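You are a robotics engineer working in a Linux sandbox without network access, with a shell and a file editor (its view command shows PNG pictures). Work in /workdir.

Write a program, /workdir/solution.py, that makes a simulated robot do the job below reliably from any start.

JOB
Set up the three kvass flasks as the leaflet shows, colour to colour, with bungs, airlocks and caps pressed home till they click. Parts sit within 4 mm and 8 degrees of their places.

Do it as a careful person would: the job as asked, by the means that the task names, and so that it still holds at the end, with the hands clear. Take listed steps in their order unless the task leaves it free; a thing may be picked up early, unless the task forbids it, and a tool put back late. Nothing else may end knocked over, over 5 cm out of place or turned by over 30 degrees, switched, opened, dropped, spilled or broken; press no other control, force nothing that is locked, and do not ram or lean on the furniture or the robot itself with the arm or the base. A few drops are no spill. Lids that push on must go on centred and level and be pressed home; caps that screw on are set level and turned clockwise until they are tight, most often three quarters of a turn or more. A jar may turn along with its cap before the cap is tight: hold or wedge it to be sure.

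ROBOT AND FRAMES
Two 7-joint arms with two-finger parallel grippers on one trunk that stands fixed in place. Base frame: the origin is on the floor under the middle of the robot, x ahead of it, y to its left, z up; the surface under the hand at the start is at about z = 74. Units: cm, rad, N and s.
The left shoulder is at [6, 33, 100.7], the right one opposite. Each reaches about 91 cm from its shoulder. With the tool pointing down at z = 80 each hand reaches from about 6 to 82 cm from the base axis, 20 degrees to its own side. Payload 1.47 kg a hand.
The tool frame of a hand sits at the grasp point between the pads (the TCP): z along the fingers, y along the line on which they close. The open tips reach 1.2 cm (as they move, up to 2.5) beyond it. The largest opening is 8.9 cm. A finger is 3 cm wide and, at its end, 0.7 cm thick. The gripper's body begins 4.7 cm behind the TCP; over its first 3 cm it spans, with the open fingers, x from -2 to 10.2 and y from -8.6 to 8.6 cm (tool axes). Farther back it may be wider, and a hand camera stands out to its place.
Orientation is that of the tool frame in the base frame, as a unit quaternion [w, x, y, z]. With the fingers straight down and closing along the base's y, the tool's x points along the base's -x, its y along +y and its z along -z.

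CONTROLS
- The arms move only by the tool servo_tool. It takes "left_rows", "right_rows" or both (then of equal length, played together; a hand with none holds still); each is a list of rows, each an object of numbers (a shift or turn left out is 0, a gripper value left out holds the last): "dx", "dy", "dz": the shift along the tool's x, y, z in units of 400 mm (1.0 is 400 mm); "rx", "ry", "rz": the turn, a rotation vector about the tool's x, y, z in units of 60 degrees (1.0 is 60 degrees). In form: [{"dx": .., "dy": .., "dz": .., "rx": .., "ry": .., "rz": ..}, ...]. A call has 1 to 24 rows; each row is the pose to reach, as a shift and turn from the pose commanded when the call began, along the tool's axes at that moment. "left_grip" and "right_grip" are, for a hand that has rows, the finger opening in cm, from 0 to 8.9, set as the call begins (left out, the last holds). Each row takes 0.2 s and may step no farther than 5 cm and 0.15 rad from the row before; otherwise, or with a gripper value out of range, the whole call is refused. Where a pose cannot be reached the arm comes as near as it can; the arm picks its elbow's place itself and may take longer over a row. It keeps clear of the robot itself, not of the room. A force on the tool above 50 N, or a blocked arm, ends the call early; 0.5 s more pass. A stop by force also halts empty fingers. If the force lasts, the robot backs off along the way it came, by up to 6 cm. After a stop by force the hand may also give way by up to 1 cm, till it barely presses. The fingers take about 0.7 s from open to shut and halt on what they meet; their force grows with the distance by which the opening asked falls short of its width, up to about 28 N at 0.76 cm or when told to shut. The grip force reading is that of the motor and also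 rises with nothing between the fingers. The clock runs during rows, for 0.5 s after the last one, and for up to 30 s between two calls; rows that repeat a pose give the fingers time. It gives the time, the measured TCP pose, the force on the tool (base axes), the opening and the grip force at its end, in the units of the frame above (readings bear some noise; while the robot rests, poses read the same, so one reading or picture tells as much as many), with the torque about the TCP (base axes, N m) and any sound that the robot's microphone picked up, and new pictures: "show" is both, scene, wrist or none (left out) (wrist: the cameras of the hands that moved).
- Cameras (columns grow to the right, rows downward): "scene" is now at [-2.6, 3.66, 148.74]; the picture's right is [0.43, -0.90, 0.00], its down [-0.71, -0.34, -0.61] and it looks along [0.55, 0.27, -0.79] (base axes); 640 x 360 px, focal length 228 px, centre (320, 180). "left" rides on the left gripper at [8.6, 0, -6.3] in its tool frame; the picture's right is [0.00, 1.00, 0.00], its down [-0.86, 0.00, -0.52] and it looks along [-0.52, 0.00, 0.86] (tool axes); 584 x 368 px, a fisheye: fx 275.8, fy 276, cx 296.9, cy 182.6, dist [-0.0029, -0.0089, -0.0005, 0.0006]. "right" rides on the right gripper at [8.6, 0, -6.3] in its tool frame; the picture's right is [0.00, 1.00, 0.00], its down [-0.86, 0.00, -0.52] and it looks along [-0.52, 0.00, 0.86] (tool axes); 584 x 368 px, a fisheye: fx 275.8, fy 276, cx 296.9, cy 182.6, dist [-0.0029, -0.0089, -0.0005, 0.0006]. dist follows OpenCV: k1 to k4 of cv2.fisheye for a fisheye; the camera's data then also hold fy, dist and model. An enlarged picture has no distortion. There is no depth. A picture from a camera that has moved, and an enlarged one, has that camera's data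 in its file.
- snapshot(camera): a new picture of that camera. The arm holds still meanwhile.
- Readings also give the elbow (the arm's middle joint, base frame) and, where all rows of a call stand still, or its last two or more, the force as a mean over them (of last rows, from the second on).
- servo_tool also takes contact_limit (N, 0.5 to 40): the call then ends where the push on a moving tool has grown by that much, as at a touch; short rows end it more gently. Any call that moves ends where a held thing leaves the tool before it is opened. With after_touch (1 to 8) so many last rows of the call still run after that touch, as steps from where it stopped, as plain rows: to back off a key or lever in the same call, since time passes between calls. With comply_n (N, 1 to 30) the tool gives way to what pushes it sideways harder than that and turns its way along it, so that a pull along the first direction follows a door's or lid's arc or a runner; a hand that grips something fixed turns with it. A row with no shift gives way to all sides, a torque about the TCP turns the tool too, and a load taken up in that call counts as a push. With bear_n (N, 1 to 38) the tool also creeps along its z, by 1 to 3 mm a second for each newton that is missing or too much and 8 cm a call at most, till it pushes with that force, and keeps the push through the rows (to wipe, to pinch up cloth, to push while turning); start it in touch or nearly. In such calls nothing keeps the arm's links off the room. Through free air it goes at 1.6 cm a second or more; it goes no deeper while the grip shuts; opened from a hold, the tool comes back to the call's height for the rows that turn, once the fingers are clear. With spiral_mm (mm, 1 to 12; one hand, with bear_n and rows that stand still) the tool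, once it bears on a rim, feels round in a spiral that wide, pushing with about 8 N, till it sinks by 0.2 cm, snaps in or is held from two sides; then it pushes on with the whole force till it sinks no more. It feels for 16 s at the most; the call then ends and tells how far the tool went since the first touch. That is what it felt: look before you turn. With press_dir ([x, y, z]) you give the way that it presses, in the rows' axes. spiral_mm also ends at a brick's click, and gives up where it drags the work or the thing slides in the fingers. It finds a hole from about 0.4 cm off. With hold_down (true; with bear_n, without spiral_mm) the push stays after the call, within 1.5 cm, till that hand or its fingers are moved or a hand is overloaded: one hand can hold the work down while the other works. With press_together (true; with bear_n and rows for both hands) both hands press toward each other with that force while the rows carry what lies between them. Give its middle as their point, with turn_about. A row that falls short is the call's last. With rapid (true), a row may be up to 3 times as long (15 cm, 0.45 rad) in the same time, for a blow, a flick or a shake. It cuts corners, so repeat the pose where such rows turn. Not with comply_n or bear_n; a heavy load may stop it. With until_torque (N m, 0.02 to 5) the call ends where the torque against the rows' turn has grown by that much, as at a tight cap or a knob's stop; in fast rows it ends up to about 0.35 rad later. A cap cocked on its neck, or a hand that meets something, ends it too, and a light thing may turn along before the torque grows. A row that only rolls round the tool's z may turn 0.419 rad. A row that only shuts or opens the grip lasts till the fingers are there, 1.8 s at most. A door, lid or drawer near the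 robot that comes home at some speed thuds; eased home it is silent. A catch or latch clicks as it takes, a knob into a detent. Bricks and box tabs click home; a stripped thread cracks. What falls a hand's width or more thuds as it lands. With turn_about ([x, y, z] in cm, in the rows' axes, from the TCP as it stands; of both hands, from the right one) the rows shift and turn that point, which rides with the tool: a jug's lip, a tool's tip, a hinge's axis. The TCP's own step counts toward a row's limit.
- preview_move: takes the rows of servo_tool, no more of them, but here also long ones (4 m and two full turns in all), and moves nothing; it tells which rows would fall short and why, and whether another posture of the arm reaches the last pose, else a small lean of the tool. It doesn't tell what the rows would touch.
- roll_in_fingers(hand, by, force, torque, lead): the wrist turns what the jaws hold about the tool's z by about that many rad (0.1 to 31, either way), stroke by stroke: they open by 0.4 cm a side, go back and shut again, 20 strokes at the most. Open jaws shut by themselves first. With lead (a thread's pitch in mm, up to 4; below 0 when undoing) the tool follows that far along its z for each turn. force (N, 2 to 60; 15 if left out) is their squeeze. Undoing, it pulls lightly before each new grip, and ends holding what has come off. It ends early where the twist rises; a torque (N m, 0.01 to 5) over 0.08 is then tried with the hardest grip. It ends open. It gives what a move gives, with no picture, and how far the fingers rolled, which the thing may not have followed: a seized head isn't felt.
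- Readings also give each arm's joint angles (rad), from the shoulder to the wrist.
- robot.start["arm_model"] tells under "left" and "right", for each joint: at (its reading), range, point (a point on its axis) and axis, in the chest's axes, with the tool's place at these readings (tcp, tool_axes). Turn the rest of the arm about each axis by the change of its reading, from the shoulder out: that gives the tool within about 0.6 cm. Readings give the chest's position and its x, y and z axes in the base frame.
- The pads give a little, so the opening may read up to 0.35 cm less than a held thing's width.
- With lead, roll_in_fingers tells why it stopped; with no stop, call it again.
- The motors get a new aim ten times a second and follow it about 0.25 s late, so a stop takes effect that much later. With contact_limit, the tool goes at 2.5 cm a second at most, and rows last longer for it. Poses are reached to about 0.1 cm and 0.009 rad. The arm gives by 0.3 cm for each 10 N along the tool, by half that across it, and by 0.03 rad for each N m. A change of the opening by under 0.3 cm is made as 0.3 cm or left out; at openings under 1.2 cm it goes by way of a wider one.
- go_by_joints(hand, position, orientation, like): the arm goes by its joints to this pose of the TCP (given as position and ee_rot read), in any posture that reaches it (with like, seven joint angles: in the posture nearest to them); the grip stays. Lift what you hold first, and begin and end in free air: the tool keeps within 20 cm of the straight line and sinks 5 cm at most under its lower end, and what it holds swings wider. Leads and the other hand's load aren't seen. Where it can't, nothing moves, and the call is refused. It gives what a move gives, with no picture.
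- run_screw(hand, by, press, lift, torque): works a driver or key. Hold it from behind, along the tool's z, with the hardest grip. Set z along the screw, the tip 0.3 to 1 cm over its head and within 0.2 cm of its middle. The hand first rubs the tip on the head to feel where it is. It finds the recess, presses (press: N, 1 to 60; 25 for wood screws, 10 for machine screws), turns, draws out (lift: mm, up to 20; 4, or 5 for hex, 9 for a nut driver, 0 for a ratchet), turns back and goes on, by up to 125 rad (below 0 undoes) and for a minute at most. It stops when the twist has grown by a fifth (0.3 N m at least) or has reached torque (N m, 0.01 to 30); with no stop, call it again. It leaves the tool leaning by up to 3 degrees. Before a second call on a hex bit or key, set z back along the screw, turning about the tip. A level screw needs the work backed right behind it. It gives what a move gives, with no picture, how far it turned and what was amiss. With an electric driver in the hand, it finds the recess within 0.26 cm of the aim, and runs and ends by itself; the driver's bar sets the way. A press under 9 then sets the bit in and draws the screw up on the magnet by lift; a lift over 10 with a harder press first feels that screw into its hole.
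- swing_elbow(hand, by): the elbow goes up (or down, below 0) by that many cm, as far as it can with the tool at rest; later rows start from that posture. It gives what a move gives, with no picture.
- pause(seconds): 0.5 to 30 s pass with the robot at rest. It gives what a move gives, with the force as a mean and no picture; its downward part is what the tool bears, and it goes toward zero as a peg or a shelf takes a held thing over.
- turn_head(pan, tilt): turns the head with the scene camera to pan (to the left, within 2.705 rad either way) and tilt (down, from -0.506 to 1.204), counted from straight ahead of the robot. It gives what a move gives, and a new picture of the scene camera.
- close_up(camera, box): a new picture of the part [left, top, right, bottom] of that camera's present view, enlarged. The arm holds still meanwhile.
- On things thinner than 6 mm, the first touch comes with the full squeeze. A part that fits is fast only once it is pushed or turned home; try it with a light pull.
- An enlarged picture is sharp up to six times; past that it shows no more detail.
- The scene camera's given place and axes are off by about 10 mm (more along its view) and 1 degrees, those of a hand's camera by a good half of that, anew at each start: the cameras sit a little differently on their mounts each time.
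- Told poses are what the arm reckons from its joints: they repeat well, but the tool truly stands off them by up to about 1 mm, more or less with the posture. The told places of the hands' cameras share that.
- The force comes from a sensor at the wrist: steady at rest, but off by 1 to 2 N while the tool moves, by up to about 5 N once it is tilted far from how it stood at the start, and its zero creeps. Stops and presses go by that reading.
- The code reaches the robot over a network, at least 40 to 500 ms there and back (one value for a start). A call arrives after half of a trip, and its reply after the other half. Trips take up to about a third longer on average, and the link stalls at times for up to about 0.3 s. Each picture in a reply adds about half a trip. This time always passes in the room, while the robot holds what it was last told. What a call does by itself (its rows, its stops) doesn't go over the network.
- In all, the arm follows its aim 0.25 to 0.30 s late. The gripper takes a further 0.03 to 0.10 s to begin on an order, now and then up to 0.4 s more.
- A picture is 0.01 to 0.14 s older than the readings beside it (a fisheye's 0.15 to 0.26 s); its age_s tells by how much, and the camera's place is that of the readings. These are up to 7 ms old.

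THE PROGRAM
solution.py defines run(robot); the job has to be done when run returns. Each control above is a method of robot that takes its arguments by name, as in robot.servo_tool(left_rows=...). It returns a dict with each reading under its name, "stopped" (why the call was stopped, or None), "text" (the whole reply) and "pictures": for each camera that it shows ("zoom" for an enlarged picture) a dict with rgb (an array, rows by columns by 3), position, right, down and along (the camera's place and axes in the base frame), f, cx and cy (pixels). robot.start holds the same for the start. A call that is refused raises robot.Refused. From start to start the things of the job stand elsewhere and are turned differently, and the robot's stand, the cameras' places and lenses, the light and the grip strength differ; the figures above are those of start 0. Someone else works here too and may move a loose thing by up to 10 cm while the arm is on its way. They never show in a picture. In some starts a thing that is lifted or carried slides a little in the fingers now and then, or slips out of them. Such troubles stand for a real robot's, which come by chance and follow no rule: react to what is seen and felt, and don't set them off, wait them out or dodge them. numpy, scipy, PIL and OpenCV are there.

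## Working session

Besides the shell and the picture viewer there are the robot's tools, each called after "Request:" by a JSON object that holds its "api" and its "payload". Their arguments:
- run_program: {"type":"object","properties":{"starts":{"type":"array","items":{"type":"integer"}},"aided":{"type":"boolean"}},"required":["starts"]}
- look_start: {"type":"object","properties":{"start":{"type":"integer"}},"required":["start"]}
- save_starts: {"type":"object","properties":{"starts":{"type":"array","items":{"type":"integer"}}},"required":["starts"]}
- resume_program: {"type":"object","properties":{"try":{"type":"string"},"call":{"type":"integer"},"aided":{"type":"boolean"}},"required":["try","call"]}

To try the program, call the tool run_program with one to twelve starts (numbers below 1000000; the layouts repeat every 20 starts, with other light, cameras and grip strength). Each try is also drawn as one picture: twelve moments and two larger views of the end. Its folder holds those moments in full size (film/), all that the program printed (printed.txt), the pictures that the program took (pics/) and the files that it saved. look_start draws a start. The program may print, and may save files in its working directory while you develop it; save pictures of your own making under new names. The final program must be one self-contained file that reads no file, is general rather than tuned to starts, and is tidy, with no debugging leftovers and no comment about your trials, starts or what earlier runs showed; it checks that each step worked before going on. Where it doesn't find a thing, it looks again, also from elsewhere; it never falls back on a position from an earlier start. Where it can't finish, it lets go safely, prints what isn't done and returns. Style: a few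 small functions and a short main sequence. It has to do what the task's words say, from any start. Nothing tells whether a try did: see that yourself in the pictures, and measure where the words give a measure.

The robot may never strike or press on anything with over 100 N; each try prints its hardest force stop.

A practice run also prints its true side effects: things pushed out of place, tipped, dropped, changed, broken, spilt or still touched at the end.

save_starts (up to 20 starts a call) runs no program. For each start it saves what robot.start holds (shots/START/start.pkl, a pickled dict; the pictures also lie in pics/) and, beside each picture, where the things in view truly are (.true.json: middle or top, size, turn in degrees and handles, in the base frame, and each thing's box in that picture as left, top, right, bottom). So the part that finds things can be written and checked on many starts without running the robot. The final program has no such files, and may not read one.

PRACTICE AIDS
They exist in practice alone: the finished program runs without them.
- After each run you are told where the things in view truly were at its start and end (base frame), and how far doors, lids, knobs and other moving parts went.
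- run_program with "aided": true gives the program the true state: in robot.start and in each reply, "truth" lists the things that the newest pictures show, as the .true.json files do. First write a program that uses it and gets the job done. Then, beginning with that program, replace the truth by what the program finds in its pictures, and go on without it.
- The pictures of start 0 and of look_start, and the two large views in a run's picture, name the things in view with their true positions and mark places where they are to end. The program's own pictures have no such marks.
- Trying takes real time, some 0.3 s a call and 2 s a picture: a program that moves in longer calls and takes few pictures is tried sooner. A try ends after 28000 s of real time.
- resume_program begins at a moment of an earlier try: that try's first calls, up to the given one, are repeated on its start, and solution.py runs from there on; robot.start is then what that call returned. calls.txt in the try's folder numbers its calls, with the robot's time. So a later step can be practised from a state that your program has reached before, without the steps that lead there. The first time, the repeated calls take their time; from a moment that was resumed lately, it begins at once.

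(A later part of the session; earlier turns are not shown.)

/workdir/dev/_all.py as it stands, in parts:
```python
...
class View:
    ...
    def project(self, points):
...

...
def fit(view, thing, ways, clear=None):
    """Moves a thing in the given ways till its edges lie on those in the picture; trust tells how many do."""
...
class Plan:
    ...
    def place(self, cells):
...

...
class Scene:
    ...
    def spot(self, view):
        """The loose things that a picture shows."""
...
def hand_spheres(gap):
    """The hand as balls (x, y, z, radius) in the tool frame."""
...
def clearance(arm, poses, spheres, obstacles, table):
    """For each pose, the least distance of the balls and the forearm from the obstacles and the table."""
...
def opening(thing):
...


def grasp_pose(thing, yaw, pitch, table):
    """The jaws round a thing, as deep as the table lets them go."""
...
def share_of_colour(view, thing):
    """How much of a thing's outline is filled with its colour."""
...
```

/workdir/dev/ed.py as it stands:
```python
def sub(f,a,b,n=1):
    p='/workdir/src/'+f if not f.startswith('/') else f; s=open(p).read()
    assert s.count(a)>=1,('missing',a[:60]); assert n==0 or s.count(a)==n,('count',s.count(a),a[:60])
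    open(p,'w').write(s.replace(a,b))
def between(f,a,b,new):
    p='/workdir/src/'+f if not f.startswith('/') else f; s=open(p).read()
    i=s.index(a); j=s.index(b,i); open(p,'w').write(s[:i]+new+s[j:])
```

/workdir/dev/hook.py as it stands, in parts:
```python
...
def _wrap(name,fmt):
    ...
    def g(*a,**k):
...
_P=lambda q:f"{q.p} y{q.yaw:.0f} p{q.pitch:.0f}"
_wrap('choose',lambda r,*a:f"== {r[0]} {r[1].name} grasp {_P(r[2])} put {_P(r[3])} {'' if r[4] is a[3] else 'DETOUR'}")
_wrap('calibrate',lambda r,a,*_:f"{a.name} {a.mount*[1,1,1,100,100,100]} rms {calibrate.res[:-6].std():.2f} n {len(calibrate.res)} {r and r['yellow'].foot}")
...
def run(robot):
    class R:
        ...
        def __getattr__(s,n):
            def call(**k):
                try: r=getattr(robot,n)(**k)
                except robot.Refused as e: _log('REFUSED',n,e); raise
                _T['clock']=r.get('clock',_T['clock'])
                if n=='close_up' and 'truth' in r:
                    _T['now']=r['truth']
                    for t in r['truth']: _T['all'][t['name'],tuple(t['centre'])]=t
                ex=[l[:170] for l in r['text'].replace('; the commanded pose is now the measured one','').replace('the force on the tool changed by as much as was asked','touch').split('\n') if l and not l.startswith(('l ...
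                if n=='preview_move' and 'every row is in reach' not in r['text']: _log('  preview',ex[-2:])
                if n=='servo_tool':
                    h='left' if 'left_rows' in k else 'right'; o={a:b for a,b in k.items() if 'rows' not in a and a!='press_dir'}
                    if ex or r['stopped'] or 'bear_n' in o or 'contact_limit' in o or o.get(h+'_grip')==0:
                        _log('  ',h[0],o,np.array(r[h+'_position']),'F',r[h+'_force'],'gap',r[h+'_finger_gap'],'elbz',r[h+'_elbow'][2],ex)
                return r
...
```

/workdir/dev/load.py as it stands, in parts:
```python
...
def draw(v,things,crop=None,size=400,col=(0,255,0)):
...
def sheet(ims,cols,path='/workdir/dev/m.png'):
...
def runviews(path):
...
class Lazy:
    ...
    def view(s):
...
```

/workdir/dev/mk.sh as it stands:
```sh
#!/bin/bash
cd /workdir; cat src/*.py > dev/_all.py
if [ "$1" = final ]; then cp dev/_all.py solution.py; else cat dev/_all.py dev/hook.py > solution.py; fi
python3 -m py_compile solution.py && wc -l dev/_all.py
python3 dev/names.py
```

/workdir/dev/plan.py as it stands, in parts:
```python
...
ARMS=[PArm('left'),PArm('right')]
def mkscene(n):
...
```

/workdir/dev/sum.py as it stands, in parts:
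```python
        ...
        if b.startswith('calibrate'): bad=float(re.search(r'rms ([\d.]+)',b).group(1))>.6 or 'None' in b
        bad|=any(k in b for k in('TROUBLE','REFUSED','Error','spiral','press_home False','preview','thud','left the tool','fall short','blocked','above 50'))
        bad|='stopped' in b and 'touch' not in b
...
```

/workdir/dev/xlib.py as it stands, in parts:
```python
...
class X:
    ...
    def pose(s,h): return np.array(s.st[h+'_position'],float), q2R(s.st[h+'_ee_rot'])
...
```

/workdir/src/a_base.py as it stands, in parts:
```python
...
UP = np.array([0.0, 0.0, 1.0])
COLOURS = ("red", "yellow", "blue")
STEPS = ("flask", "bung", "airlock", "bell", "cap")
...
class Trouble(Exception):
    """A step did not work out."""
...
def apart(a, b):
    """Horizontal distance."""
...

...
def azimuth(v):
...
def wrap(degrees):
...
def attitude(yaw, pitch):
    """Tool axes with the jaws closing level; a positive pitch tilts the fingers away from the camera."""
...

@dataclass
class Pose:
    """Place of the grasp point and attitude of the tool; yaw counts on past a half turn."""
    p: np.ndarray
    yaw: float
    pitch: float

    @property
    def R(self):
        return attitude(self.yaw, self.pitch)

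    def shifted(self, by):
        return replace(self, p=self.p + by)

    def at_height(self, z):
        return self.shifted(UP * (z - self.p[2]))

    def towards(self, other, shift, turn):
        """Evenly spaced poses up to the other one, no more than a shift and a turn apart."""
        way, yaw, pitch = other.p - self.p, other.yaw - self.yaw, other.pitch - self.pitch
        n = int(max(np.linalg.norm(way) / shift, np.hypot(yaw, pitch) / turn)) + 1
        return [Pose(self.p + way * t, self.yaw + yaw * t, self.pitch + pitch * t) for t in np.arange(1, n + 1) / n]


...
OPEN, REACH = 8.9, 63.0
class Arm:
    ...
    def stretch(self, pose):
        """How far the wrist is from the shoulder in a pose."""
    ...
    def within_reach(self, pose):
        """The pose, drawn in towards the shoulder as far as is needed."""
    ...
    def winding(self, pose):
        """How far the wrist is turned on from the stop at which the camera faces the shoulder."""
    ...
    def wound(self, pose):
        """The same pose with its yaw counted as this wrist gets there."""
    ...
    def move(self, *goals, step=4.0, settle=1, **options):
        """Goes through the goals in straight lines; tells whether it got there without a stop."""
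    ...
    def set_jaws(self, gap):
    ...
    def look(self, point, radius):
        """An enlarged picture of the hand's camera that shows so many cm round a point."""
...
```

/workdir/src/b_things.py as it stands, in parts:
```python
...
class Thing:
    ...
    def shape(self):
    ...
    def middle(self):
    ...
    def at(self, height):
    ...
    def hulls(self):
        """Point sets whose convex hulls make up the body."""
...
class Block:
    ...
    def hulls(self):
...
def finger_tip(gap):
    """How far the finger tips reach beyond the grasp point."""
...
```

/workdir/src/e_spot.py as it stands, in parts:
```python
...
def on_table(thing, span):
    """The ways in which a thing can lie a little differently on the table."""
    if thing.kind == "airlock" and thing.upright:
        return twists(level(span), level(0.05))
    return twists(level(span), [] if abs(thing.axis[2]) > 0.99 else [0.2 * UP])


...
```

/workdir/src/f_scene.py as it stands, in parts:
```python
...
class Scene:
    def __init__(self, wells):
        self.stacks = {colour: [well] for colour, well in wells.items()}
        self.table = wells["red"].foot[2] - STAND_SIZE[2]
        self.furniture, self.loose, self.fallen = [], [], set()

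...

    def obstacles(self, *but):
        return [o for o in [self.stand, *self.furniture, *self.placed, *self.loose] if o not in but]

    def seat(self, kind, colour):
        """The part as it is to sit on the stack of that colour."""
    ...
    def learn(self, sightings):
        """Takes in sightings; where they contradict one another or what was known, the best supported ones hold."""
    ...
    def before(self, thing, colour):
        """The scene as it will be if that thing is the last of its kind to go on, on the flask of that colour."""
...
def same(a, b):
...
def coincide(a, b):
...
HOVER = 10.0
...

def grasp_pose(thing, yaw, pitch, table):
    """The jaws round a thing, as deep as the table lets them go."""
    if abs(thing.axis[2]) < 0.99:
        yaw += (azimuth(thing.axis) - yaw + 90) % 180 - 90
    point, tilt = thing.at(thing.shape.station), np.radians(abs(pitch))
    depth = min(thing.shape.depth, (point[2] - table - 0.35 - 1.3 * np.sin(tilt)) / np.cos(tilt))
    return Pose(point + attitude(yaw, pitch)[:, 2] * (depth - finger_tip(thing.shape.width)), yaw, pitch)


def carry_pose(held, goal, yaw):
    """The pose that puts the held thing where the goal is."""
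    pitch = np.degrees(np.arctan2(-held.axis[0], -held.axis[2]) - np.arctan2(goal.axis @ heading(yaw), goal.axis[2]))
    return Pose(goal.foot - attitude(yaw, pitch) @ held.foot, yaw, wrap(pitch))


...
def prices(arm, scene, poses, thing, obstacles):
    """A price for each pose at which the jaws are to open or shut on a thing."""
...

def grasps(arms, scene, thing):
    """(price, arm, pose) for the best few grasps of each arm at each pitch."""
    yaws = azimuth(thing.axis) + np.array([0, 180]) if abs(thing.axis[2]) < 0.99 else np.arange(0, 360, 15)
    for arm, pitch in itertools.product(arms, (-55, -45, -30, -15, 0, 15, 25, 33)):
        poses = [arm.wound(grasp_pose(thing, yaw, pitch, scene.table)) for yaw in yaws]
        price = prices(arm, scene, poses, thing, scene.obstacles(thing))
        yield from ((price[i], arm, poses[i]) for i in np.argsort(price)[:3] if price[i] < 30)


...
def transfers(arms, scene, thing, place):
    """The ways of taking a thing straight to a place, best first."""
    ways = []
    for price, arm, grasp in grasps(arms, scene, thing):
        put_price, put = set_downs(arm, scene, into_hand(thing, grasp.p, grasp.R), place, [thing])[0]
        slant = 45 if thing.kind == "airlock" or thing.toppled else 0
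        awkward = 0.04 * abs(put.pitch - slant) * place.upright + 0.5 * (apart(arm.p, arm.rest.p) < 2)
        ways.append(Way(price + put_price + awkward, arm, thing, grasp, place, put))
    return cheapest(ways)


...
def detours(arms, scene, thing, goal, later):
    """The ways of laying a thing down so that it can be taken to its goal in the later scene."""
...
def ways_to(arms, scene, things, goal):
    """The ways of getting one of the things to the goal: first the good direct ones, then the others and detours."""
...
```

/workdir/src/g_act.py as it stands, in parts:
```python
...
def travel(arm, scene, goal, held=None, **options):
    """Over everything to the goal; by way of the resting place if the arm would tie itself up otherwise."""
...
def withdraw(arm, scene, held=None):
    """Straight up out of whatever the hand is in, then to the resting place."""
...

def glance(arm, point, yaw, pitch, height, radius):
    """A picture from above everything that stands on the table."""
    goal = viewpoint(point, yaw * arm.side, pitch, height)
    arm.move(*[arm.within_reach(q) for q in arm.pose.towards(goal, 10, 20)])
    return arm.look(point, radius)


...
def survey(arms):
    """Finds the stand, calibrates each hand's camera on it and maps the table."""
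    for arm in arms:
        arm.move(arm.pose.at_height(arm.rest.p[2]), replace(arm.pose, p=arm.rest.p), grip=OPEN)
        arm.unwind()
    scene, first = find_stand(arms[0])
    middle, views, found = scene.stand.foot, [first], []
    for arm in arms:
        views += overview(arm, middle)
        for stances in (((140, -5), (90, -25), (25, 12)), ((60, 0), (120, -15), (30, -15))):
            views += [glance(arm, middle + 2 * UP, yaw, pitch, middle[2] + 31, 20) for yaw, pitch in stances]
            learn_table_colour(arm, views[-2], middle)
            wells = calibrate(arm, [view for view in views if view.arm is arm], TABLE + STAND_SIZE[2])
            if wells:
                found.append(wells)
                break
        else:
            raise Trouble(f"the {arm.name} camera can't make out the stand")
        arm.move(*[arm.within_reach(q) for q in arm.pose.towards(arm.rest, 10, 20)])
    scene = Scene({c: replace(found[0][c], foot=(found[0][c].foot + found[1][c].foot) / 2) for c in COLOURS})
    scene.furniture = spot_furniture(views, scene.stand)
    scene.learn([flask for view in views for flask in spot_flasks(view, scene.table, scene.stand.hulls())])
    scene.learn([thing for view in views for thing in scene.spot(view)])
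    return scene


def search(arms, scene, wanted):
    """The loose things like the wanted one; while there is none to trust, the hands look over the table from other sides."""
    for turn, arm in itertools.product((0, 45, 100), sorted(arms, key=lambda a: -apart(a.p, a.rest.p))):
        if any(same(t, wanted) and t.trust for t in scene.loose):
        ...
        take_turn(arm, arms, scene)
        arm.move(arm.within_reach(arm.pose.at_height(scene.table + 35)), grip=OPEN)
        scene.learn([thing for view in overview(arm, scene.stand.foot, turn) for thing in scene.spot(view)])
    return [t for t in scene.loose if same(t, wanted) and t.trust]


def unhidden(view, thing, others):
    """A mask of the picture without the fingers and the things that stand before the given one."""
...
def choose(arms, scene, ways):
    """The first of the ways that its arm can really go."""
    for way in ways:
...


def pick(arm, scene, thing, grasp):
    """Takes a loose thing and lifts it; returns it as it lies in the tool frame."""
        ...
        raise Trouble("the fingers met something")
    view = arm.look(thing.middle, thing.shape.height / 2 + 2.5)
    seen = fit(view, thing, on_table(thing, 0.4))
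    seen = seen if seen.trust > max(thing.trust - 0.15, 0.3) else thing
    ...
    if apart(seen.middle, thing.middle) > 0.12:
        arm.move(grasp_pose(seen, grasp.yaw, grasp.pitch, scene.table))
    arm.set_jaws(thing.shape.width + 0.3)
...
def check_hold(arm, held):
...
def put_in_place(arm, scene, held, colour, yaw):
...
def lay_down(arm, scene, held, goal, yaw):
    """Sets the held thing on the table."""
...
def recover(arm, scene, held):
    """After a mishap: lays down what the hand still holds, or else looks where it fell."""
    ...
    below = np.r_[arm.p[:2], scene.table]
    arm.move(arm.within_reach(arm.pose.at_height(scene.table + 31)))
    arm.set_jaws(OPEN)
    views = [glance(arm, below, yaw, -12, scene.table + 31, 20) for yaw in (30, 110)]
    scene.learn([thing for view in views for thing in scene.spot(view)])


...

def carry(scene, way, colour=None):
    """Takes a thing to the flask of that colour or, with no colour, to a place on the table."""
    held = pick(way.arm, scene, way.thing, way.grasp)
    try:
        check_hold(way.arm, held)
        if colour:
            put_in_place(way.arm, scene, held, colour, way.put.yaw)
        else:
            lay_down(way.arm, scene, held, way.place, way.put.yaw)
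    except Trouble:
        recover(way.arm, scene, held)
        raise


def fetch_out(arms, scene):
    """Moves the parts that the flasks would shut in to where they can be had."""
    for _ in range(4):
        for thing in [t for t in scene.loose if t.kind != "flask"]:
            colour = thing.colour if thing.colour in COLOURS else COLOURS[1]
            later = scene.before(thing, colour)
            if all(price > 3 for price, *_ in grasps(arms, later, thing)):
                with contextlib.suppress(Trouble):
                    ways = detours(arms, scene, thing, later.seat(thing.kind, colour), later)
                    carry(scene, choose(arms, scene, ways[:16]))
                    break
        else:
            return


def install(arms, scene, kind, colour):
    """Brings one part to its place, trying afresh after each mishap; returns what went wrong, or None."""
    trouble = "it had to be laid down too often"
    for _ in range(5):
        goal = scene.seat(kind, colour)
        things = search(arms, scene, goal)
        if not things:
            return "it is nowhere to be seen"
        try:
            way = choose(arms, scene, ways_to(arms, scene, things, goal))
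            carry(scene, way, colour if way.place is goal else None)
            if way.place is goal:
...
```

```bash
cd /workdir/dev && python3 - <<'E'
from ed import *
sub('g_act.py','''    """The first of the ways that its arm can really go."""''','''    """The first of the ways that its arm can really go, or None."""''')
sub('g_act.py','''    for arm in arms:
        withdraw(arm, scene)
    raise Trouble("no way to take it there")
''','''    for arm in arms:
        withdraw(arm, scene)
    return None
''')
s=open('/workdir/src/g_act.py').read(); i=s.index('def carry(')
open('/workdir/src/g_act.py','w').write(s[:i]+'''def carry(scene, way, colour=None):
    """Takes a thing to the flask of that colour or, with no colour, to a place on the table."""
    held = pick(way.arm, scene, way.thing, way.grasp)
    try:
        check_hold(way.arm, held)
        if colour:
            put_in_place(way.arm, scene, held, colour, way.put.yaw)
        else:
            lay_down(way.arm, scene, held, way.place, way.put.yaw)
    except Trouble:
        recover(way.arm, scene, held)
        raise


def ways_out(arms, scene):
    """The ways of moving the parts that the flasks would shut in to where they can be had."""
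    for thing in [t for t in scene.loose if t.kind != "flask"]:
        colour = thing.colour if thing.colour in COLOURS else COLOURS[1]
        later = scene.before(thing, colour)
        if all(price > 3 for price, *_ in grasps(arms, later, thing)):
            yield from detours(arms, scene, thing, later.seat(thing.kind, colour), later)[:12]


def fetch_out(arms, scene):
    for _ in range(5):
        try:
            way = choose(arms, scene, ways_out(arms, scene))
            if not way:
                return
            carry(scene, way)
        except Trouble as trouble:
            print(f"Moving a part: {trouble}.")


def install(arms, scene, kind, colour):
    """Brings one part to its place, trying afresh after each mishap."""
    for _ in range(5):
        goal = scene.seat(kind, colour)
        try:
            things = search(arms, scene, goal)
            if not things:
                return print(f"The {goal} is nowhere to be seen.")
            way = choose(arms, scene, ways_to(arms, scene, things, goal))
            if not way:
                for thing in things:
                    thing.trust = 0.0
                raise Trouble("there is no way to take it to its place")
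            if way.place is goal:
                return carry(scene, way, colour)
            carry(scene, way)
        except Trouble as trouble:
            print(f"The {goal}: {trouble}.")


def run(robot):
    arms = [Arm(robot, "left"), Arm(robot, "right")]
    try:
        scene = survey(arms)
    except Trouble as trouble:
        return print(f"Nothing is done: {trouble}.")
    fetch_out(arms, scene)
    for kind, colour in itertools.product(STEPS, COLOURS * 2):
        if scene.lacking(colour)[:1] == (kind,):
            install(arms, scene, kind, colour)
    for arm in arms:
        withdraw(arm, scene)
    for colour in COLOURS:
        print(f"Not done for {colour}: {', '.join(scene.lacking(colour))}." if scene.lacking(colour) else f"The {colour} flask is set up.")
''')
sub('f_scene.py','''    def obstacles(self, *but):''','''    def lacking(self, colour):
        """The steps that are still to be done for the flask of that colour."""
        return STEPS[len(self.stacks[colour]) - 1:]

    def obstacles(self, *but):''')
sub('/workdir/dev/hook.py','''_wrap('choose',lambda r,*a:f"== {r[0]} {r[1].name} grasp {_P(r[2])} put {_P(r[3])} {'' if r[4] is a[3] else 'DETOUR'}")''',
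'''_wrap('choose',lambda r,*a:f"== {r.thing} {r.arm.name} grasp {_P(r.grasp)} put {_P(r.put)} price {r.price:.1f} {'' if r.place.foot[2]>75.2 and r.place.upright else 'DETOUR'}" if r else "None "+'; '.join(f"{t} {t.middle} {t.axis} {t.trust:.2f}" for t in a[1].loose if not any(np.linalg.norm(t.middle-k[1])<1 for k in _T['all'])))''')
E
sed -i "s/if n=='preview_move' and 'every row is in reach' not in r\['text'\]: _log('  preview',ex\[-2:\])/if n=='preview_move' and 'every row is in reach' not in r['text']: _log('  preview',traceback.extract_stack()[-3].name,ex[-2:])/" hook.py
sed -i "s/'preview','thud'/'preview travel','choose None [a-z]','thud'/; s/,'fall short'//; s/bad|=any(k in b for k in/bad|=any(re.search(k,b) for k in/" sum.py
cat > t8.py <<'E'
from plan import *
from multiprocessing import Pool
def one(n):
    sc=mkscene(n); row=[]; t0=time.process_time()
    for _ in range(5):
        w=next(ways_out(ARMS,sc),None)
        if not w: break
        row.append(f'[out {w.thing} {w.thing.middle[:2]} {w.price:.0f} {w.arm.name[0]}]'); sc.loose.remove(w.thing); sc.loose.append(w.place)
    t1=time.process_time()-t0
    for kind,col in itertools.product(STEPS,COLOURS):
        goal=sc.seat(kind,col); things=[t for t in sc.loose if same(t,goal)]
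        w=next(ways_to(ARMS,sc,things,goal),None)
        row.append(f"{w.price:.0f}{'' if w.place is goal else 'd'}" if w else f'NONE({kind[:2]} {things[0].middle[:2]})')
        sc.loose.remove(w.thing if w else things[0]); sc.stacks[col].append(goal)
    return f'{n:2d} {t1:.0f}s '+' '.join(row)
if __name__=='__main__':
    with Pool(2) as P: print('\n'.join(P.map(one,[int(a) for a in sys.argv[1:]] or range(20))))
E
cd .. && dev/mk.sh && cd dev && time OMP_NUM_THREADS=1 python3 t8.py
```

```text
1387 dev/_all.py
unused: []
 0 0s 1 1 1 1 1 1 1 1 1 1 1 1 1 1 1
 1 0s 1 1 1 1 1 1 2 1 1 1 1 1 1 1 1
 2 0s 1 1 1 1 1 1 1 1 1 1 1 1 1 1 1
 3 0s 1 1 1 1 2 1 1 1 1 1 1 1 1 1 2
 4 0s 1 1 1 1 1 1 1 2 3 1 1 1 1 1 1
 5 0s 1 1 1 1 1 1 1 2 1 1 1 1 1 1 1
 6 0s 1 1 1 1 1 1 1 2 1 1 1 1 1 1 1
 7 0s 1 1 1 1 1 1 1 1 1 1 1 1 1 1 1
 8 0s 1 1 1 1 1 1 1 4 3 1 1 2 2 1 1
 9 0s 1 2 1 1 1 1 1 1 2 1 1 1 1 1 1
10 0s 1 1 1 2 1 1 3 1 1 1 2 3 1 3 1
11 0s 1 1 1 2 1 1 5d 1 1 1 1 1 1 1 1
12 0s 1 1 1 1 1 1 2 1 1 1 1 1 1 1 1
13 9s [out red airlock [ 75.3 -26.1] 9 r] 1 1 1 1 1 1 1 1 NONE(ai [70.5 -1.9]) 1 1 1 1 2 1
14 0s 1 1 1 1 1 1 1 1 1 1 1 1 1 1 1
15 8s [out blue airlock [69.7  1.4] 20 r] 1 1 1 2 1 1 3 1 1 1 2 2 1 1 1
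16 0s 1 1 1 1 1 1 2 1 1 1 1 1 1 1 1
17 9s [out blue airlock [66.8 -5.3] 20 l] 1 1 1 1 1 1 1 5d 1 1 1 1 1 1 1
18 0s 1 1 1 3 1 1 1 1 3 1 1 1 1 1 1
19 0s 1 1 1 2 1 1 4d 5d 1 1 1 2 2 1 1
real	2m7.782s
user	3m58.743s
sys	0m0.176s
```

```bash
cd /workdir/dev && cat > t10.py <<'E'
from plan import *
V=runviews('/workdir/runs/016_start18'); ims=[]; sc=mkscene(18); sc.loose=[]; sc.fallen={('flask','red')}
for n in (22,23,24,25,26,30,31,32):
    L=V[n]; v=L.view(); c=np.array([69.8,45.2,77.3]); found=[t for t in sc.spot(v) if apart(t.middle,c)<6]
    print(n,[(str(t),t.middle,round(azimuth(t.axis)),t.toppled,round(t.trust,2),round(share_of_colour(v,t),2)) for t in found])
    ims.append(draw(v,found,(c,10),300))
sheet(ims,4)
E
python3 t10.py
```

```text
22 [('red flask', array([69.83, 45.23, 77.5 ]), -19, True, 0.45, 0.72)]
23 [('red flask', array([69.8 , 45.17, 77.5 ]), -19, True, 0.52, 0.88)]
24 [('red flask', array([69.77, 45.24, 77.5 ]), -19, True, 0.5, 0.7)]
25 [('red flask', array([69.81, 45.28, 77.5 ]), -20, True, 0.54, 0.75)]
26 [('red flask', array([69.88, 45.09, 77.5 ]), -20, True, 0.66, 0.86)]
30 []
31 [('red flask', array([69.73, 45.21, 77.5 ]), -19, True, 0.53, 0.75)]
32 [('red flask', array([69.85, 45.28, 77.5 ]), -20, True, 0.7, 0.97)]
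```

```bash
cd /workdir/dev && cat > t11.py <<'E'
from plan import *
ims=[]
for n in (13,15,17):
    sc=mkscene(n); th=[t for t in sc.loose if str(t)=='blue airlock'][0]; print('==',n,th.middle,round(azimuth(th.axis)))
    rows=[]
    for arm in ARMS:
        for k in (0,180):
            for pitch in (-45,-30,-15,0,15,25,33,45):
                q=arm.wound(grasp_pose(th,azimuth(th.axis)+k,pitch,74)); sp=np.vstack([hand_spheres(opening(th)),hand_spheres(3.6)])
                r=sorted((clearance(arm,[q],sp,[o],60)[0],str(o) if isinstance(o,Thing) else str(o.size[0])) for o in sc.obstacles(th))
                st=max(arm.stretch(q),arm.stretch(q.shifted(10*UP)))
                if st<67: rows.append(f"  {arm.name[0]} y{q.yaw:.0f} p{pitch} stretch {st:.1f} wind {arm.winding(q):.0f} room {r[0][0]:.1f} {r[0][1]} | {r[1][0]:.1f} {r[1][1]} | table {clearance(arm,[q],sp,[],74)[0]:.1f}")
    print('\n'.join(rows))
    V=runviews(f'/workdir/runs/016_start{n}')
    v=min((L.view() for L in V[:13]),key=lambda v:apart(v.eye,th.middle)+50*(abs(v.project(th.middle)-v.size[::-1]/np.float32(2)).max()>200))
    ims.append(draw(v,[np.vstack([np.linspace(a,b,30) for a,b in itertools.combinations(o.hulls()[0][::2],2)]) for o in [*sc.furniture,sc.stand]],(th.middle,16),400))
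sheet(ims,3)
E
python3 t11.py
```

```text
== 13 [70.5 -1.9 75.8] -5
  l y-5 p15 stretch 61.4 wind 23 room -0.6 5.0 | 1.2 19.4 | table 1.2
  l y-5 p25 stretch 57.6 wind 23 room -0.8 5.0 | 0.5 10.4 | table 1.2
  l y-5 p33 stretch 55.2 wind 23 room -1.2 10.4 | -1.0 5.0 | table 1.2
  l y-5 p45 stretch 52.7 wind 23 room -3.9 10.4 | -1.1 5.0 | table -0.2
  l y175 p-45 stretch 52.7 wind 203 room -1.1 5.0 | 1.7 white bell | table 1.2
  l y175 p-30 stretch 56.0 wind 203 room -0.9 5.0 | 1.5 19.4 | table 1.2
  l y175 p-15 stretch 61.4 wind 203 room -0.6 5.0 | -0.0 19.4 | table 1.2
  r y-5 p0 stretch 65.9 wind 30 room -0.3 5.0 | 1.2 19.4 | table 1.4
  r y-5 p15 stretch 60.0 wind 30 room -0.6 5.0 | 1.2 19.4 | table 1.2
  r y-5 p25 stretch 56.5 wind 31 room -0.8 5.0 | 0.5 10.4 | table 1.2
  r y-5 p33 stretch 54.1 wind 31 room -1.2 10.4 | -1.0 5.0 | table 1.2
  r y-5 p45 stretch 51.8 wind 31 room -3.9 10.4 | -1.1 5.0 | table -0.2
  r y-185 p-45 stretch 51.8 wind 211 room -1.1 5.0 | 1.7 white bell | table 1.2
  r y-185 p-30 stretch 54.9 wind 211 room -0.9 5.0 | 1.5 19.4 | table 1.2
  r y-185 p-15 stretch 60.0 wind 210 room -0.6 5.0 | -0.0 19.4 | table 1.2
  r y-185 p0 stretch 65.9 wind 210 room -3.4 19.4 | -0.3 5.0 | table 1.4
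== 15 [69.7  1.4 75.8] -147
  l y213 p-45 stretch 56.4 wind 241 room -0.9 10.4 | 0.7 5.0 | table 1.2
  l y213 p-30 stretch 57.9 wind 241 room -0.6 10.4 | 0.7 5.0 | table 1.2
  l y213 p-15 stretch 60.6 wind 240 room -0.2 10.4 | 0.7 5.0 | table 1.2
  l y213 p0 stretch 63.9 wind 240 room 0.1 10.4 | 0.8 5.0 | table 1.4
  l y33 p0 stretch 63.9 wind 60 room 0.1 10.4 | 0.8 5.0 | table 1.4
  l y33 p15 stretch 60.6 wind 60 room -0.2 10.4 | 0.7 5.0 | table 1.2
  l y33 p25 stretch 58.7 wind 61 room -0.5 10.4 | 0.7 5.0 | table 1.2
  l y33 p33 stretch 57.5 wind 61 room -1.1 10.4 | 0.7 5.0 | table 1.2
  l y33 p45 stretch 56.4 wind 61 room -2.6 10.4 | 0.7 5.0 | table -0.2
  r y-147 p-45 stretch 48.7 wind 175 room -0.9 10.4 | 0.7 5.0 | table 1.2
  r y-147 p-30 stretch 52.0 wind 175 room -0.6 10.4 | 0.7 5.0 | table 1.2
  r y-147 p-15 stretch 57.8 wind 175 room -0.2 10.4 | 0.7 5.0 | table 1.2
  r y-147 p0 stretch 64.6 wind 175 room 0.1 10.4 | 0.8 5.0 | table 1.4
  r y-327 p0 stretch 64.6 wind 355 room 0.1 10.4 | 0.8 5.0 | table 1.4
  r y-327 p15 stretch 57.8 wind 355 room -0.2 10.4 | 0.7 5.0 | table 1.2
  r y-327 p25 stretch 53.7 wind 355 room -0.5 10.4 | 0.7 5.0 | table 1.2
  r y-327 p33 stretch 51.2 wind 355 room -1.1 10.4 | 0.7 5.0 | table 1.2
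  r y-327 p45 stretch 48.7 wind 355 room -2.6 10.4 | 0.7 5.0 | table -0.2
== 17 [66.8 -5.3 75.8] -48
  l y312 p0 stretch 66.2 wind 344 room -0.8 5.0 | 3.4 10.4 | table 1.4
  l y312 p15 stretch 59.7 wind 344 room -0.6 5.0 | 2.5 10.4 | table 1.2
  l y312 p25 stretch 55.7 wind 344 room -0.6 5.0 | 0.5 10.4 | table 1.2
  l y312 p33 stretch 53.2 wind 344 room -1.2 10.4 | -0.5 5.0 | table 1.2
  l y312 p45 stretch 50.7 wind 344 room -3.9 10.4 | -0.4 5.0 | table -0.2
  l y132 p-45 stretch 50.7 wind 164 room -0.4 5.0 | 1.2 10.4 | table 1.2
  l y132 p-30 stretch 54.0 wind 164 room -0.5 5.0 | 2.1 10.4 | table 1.2
  l y132 p-15 stretch 59.7 wind 164 room -0.6 5.0 | 2.8 10.4 | table 1.2
  l y132 p0 stretch 66.2 wind 164 room -0.8 5.0 | 2.9 19.4 | table 1.4
  r y-48 p-30 stretch 65.7 wind 71 room -1.0 5.0 | 2.0 19.4 | table 1.2
  r y-48 p-15 stretch 63.0 wind 71 room -0.9 5.0 | 3.2 19.4 | table 1.2
  r y-48 p0 stretch 60.6 wind 72 room -0.8 5.0 | 3.4 10.4 | table 1.4
  r y-48 p15 stretch 58.6 wind 72 room -0.6 5.0 | 2.5 10.4 | table 1.2
  r y-48 p25 stretch 57.5 wind 72 room -0.6 5.0 | 0.5 10.4 | table 1.2
  r y-48 p33 stretch 56.9 wind 72 room -1.2 10.4 | -0.5 5.0 | table 1.2
  r y-48 p45 stretch 56.5 wind 73 room -3.9 10.4 | -0.4 5.0 | table -0.2
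  r y-228 p-45 stretch 56.5 wind 253 room -0.4 5.0 | 1.2 10.4 | table 1.2
  r y-228 p-30 stretch 57.1 wind 252 room -0.5 5.0 | 2.1 10.4 | table 1.2
  r y-228 p-15 stretch 58.6 wind 252 room -0.6 5.0 | 2.8 10.4 | table 1.2
  r y-228 p0 stretch 60.6 wind 252 room -0.8 5.0 | 2.9 19.4 | table 1.4
  r y-228 p15 stretch 63.0 wind 251 room -0.9 5.0 | 0.3 19.4 | table 1.2
  r y-228 p25 stretch 64.7 wind 251 room -1.2 19.4 | -0.9 5.0 | table 1.2
  r y-228 p33 stretch 66.2 wind 251 room -2.4 19.4 | -1.0 5.0 | table 1.2
```

View /workdir/dev/m.png

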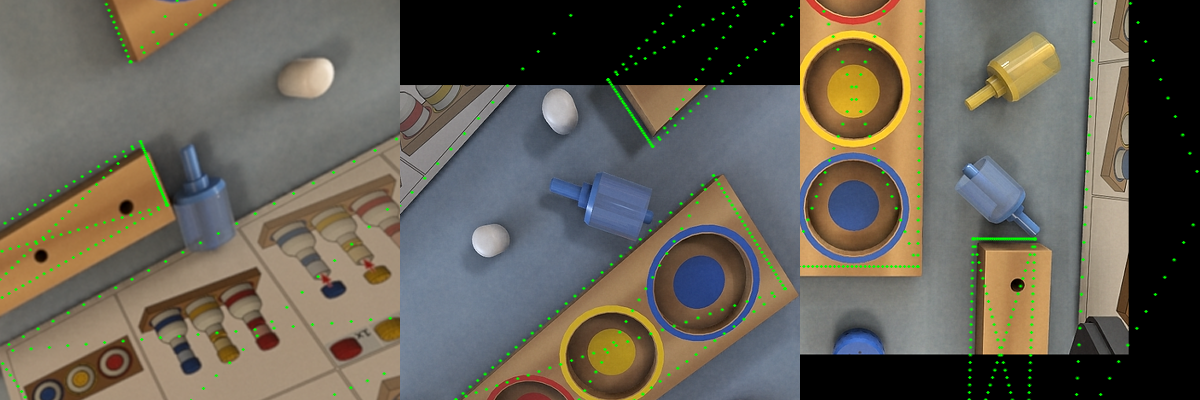

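```bash
cd /workdir/dev && python3 - <<'E'
from ed import *
between('f_scene.py','def grasp_pose(','def carry_pose(','''def grasp_pose(thing, station, yaw, pitch, table):
    """The jaws round a thing, as deep as the table lets them go."""
    point, tilt = thing.at(station), np.radians(abs(pitch))
    depth = min(thing.shape.depth, (point[2] - table - 0.35 - 1.3 * np.sin(tilt)) / np.cos(tilt))
    return Pose(point + attitude(yaw, pitch)[:, 2] * (depth - finger_tip(thing.shape.width)), yaw, pitch)


def follow(grasp, old, new):
    """The same grasp of a thing that lies a little differently."""
    turn = wrap(azimuth(new.axis) - azimuth(old.axis)) * old.lying
    offset = Rotation.from_euler("z", turn, degrees=True).apply(grasp.p - old.at(old.shape.station))
    return Pose(new.at(old.shape.station) + offset, grasp.yaw + turn, grasp.pitch)


''')
between('f_scene.py','def grasps(','@dataclass','''def grasps(arms, scene, thing, anywhere=False):
    """(price, arm, pose) for the best few grasps of each arm at each pitch; at its station or anywhere along it."""
    yaws = azimuth(thing.axis) + np.array([0, 180]) if thing.lying else np.arange(0, 360, 15)
    slides = np.arange(-1.5, 1.6, 0.3) if anywhere and thing.lying and thing.shape.height > 7 else [0]
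    for arm, pitch in itertools.product(arms, (-55, -45, -30, -15, -8, 0, 8, 15, 25, 33)):
        poses = [arm.wound(grasp_pose(thing, thing.shape.station + slide, yaw, pitch, scene.table))
                 for slide in slides for yaw in yaws]
        price = prices(arm, scene, poses, thing, scene.obstacles(thing)) + np.repeat(np.abs(slides), len(yaws))
        price += [3 * sum(pose.near(other) for other in scene.failed) for pose in poses]
        yield from ((price[i], arm, poses[i]) for i in np.argsort(price)[:2 if thing.lying else 3] if price[i] < 30)


''')
sub('f_scene.py','in grasps(arms, scene, thing):','in grasps(arms, scene, thing, place.lying):')
sub('f_scene.py','self.furniture, self.loose, self.fallen = [], [], set()','self.furniture, self.loose = [], []\n        self.fallen, self.failed = set(), []  # sorts that may lie any way up; grasps that went wrong')
sub('b_things.py','''    @property
    def top(self):''','''    @property
    def lying(self):
        return abs(self.axis[2]) < 0.99

    @property
    def top(self):''')
sub('e_spot.py','[] if abs(thing.axis[2]) > 0.99 else [0.2 * UP]','[0.2 * UP] * int(thing.lying)')
sub('a_base.py','''    def towards(self, other''','''    def near(self, other):
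        return np.linalg.norm(self.p - other.p) < 0.6 and np.hypot(self.yaw - other.yaw, self.pitch - other.pitch) < 20

    def towards(self, other''')
between('g_act.py','def pick(','    view = arm.look(thing.middle, thing.shape.height / 2 + 2.5)\n    seen = fit(view, thing, on_table(thing, 0.4))','''def look_again(arm, scene, thing):
    """The thing as it shows from just above it."""
    view = arm.look(thing.middle, 14)
    seen = fit(view, thing, on_table(thing, 0.6), unhidden(view, thing, scene.obstacles(thing)))
    scene.loose.remove(thing)
    scene.learn(scene.spot(view) + [seen] * (seen.trust > 0.45))
    for other in scene.loose:
        if same(other, thing) and coincide(other, thing):
            return other
    raise Trouble("it isn't where it was")


def pick(arm, scene, known, grasp):
    """Takes a loose thing and lifts it; returns it as it lies in the tool frame."""
    travel(arm, scene, arm.within_reach(grasp.shifted(HOVER * UP)), grip=opening(known))
    thing = look_again(arm, scene, known)
    grasp = follow(grasp, known, thing)
    if prices(arm, scene, [grasp], thing, scene.obstacles(thing))[0] > 35:
        raise Trouble("something is in the way")
    arm.move(grasp.shifted((HOVER - 3) * UP))
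    if not arm.move(grasp, step=1.0, contact_limit=6):
        arm.move(arm.pose.shifted(4 * UP))
        raise Trouble("the fingers met something")
    scene.loose.remove(thing)
''')
sub('g_act.py','arm.move(grasp_pose(seen, grasp.yaw, grasp.pitch, scene.table))','arm.move(follow(grasp, thing, seen), contact_limit=6)')
between('g_act.py','    held = pick(way.arm','def ways_out(','''    scene.failed.append(way.grasp)
    held = pick(way.arm, scene, way.thing, way.grasp)
    try:
        check_hold(way.arm, held)
        if colour:
            put_in_place(way.arm, scene, held, colour, way.put.yaw)
        else:
            lay_down(way.arm, scene, held, way.place, way.put.yaw)
    except Trouble:
        recover(way.arm, scene, held)
        raise
    scene.failed.clear()


''')
E
cd .. && dev/mk.sh && cd dev && time OMP_NUM_THREADS=1 python3 t8.py 9 13 15 17 18 19 && python3 - <<'E'
from plan import *
for n in (13,15,17):
    sc=mkscene(n); th=[t for t in sc.loose if str(t)=='blue airlock'][0]
    for p,arm,q in sorted(grasps(ARMS,sc,th,True),key=lambda g:g[0])[:4]:
        sp=np.vstack([hand_spheres(opening(th)),hand_spheres(3.6)])
        print(n,f'{p:.1f}',arm.name,q.p,round(q.yaw),q.pitch,'room',clearance(arm,[q],sp,sc.obstacles(th),74).round(2),'station',((q.p-th.foot)@th.axis).round(1))
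E
```

```text
1411 dev/_all.py
unused: []
 9 0s 1 2 1 1 1 1 1 1 2 1 1 1 1 1 1
13 15s [out blue airlock [70.5 -1.9] 9 r] 1 1 1 1 1 1 6d 1 1 1 1 1 1 2 1
15 15s [out blue airlock [69.7  1.4] 6 r] 1 1 1 2 1 1 3 1 1 1 2 2 1 1 1
17 16s [out blue airlock [66.8 -5.3] 7 l] 1 1 1 1 1 1 1 5d 1 1 1 1 1 1 1
18 0s 1 1 1 3 1 1 1 1 3 1 1 1 1 1 1
19 0s 1 1 1 2 1 1 4d 5d 1 1 1 2 2 1 1
13 4.8 right [72.19 -2.05 77.1 ] -5 25 room [0.23] station 5.5
13 4.8 right [72.32 -2.06 77.01] -5 8 room [0.38] station 5.6
13 5.5 left [72.34 -2.06 77.1 ] 175 -30 room [0.22] station 5.6
13 5.5 left [72.19 -2.05 77.1 ] -5 25 room [0.23] station 5.5
15 2.2 right [69.51  1.28 77.03] -147 -15 room [0.77] station 4.0
15 2.2 right [69.76  1.44 77.03] -147 -15 room [1.02] station 3.7
15 2.5 left [69.51  1.28 77.03] 33 15 room [0.77] station 4.0
15 2.5 left [69.76  1.44 77.03] 33 15 room [1.02] station 3.7
17 2.2 left [65.74 -4.12 76.98] 132 -45 room [0.73] station 2.2
17 2.5 right [65.74 -4.12 76.98] -228 -45 room [0.73] station 2.2
17 2.9 left [66.03 -4.44 77.1 ] 132 -30 room [0.57] station 2.6
17 2.9 left [65.94 -4.35 76.98] 132 -45 room [0.51] station 2.5
real	1m32.071s
user	2m48.938s
sys	0m0.142s
```

```bash
cd /workdir/dev && python3 - <<'E'
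from ed import *
between('g_act.py','    scene.failed.append(way.grasp)','def ways_out(','''    held = None
    try:
        held = pick(way.arm, scene, way.thing, way.grasp)
        check_hold(way.arm, held)
        if colour:
            put_in_place(way.arm, scene, held, colour, way.put.yaw)
        else:
            lay_down(way.arm, scene, held, way.place, way.put.yaw)
    except Trouble:
        scene.failed.append(way.grasp)
        if held:
            recover(way.arm, scene, held)
        raise


''')
sub('g_act.py','''        arm.move(arm.within_reach(arm.pose.at_height(scene.table + 35)), grip=OPEN)
''','''        rise(arm, scene.table + 35)
''')
sub('g_act.py','''    arm.move(arm.within_reach(arm.pose.at_height(scene.table + 31)))
    arm.set_jaws(OPEN)
''','''    rise(arm, scene.table + 31)
''')
sub('g_act.py','''def glance(''','''def rise(arm, height):
    """Takes the empty hand up and opens it, so that its camera sees well."""
    arm.move(arm.within_reach(arm.pose.at_height(height)))
    arm.set_jaws(OPEN)


def glance(''')
E
cd .. && dev/mk.sh
```

```text
1417 dev/_all.py
unused: []
```

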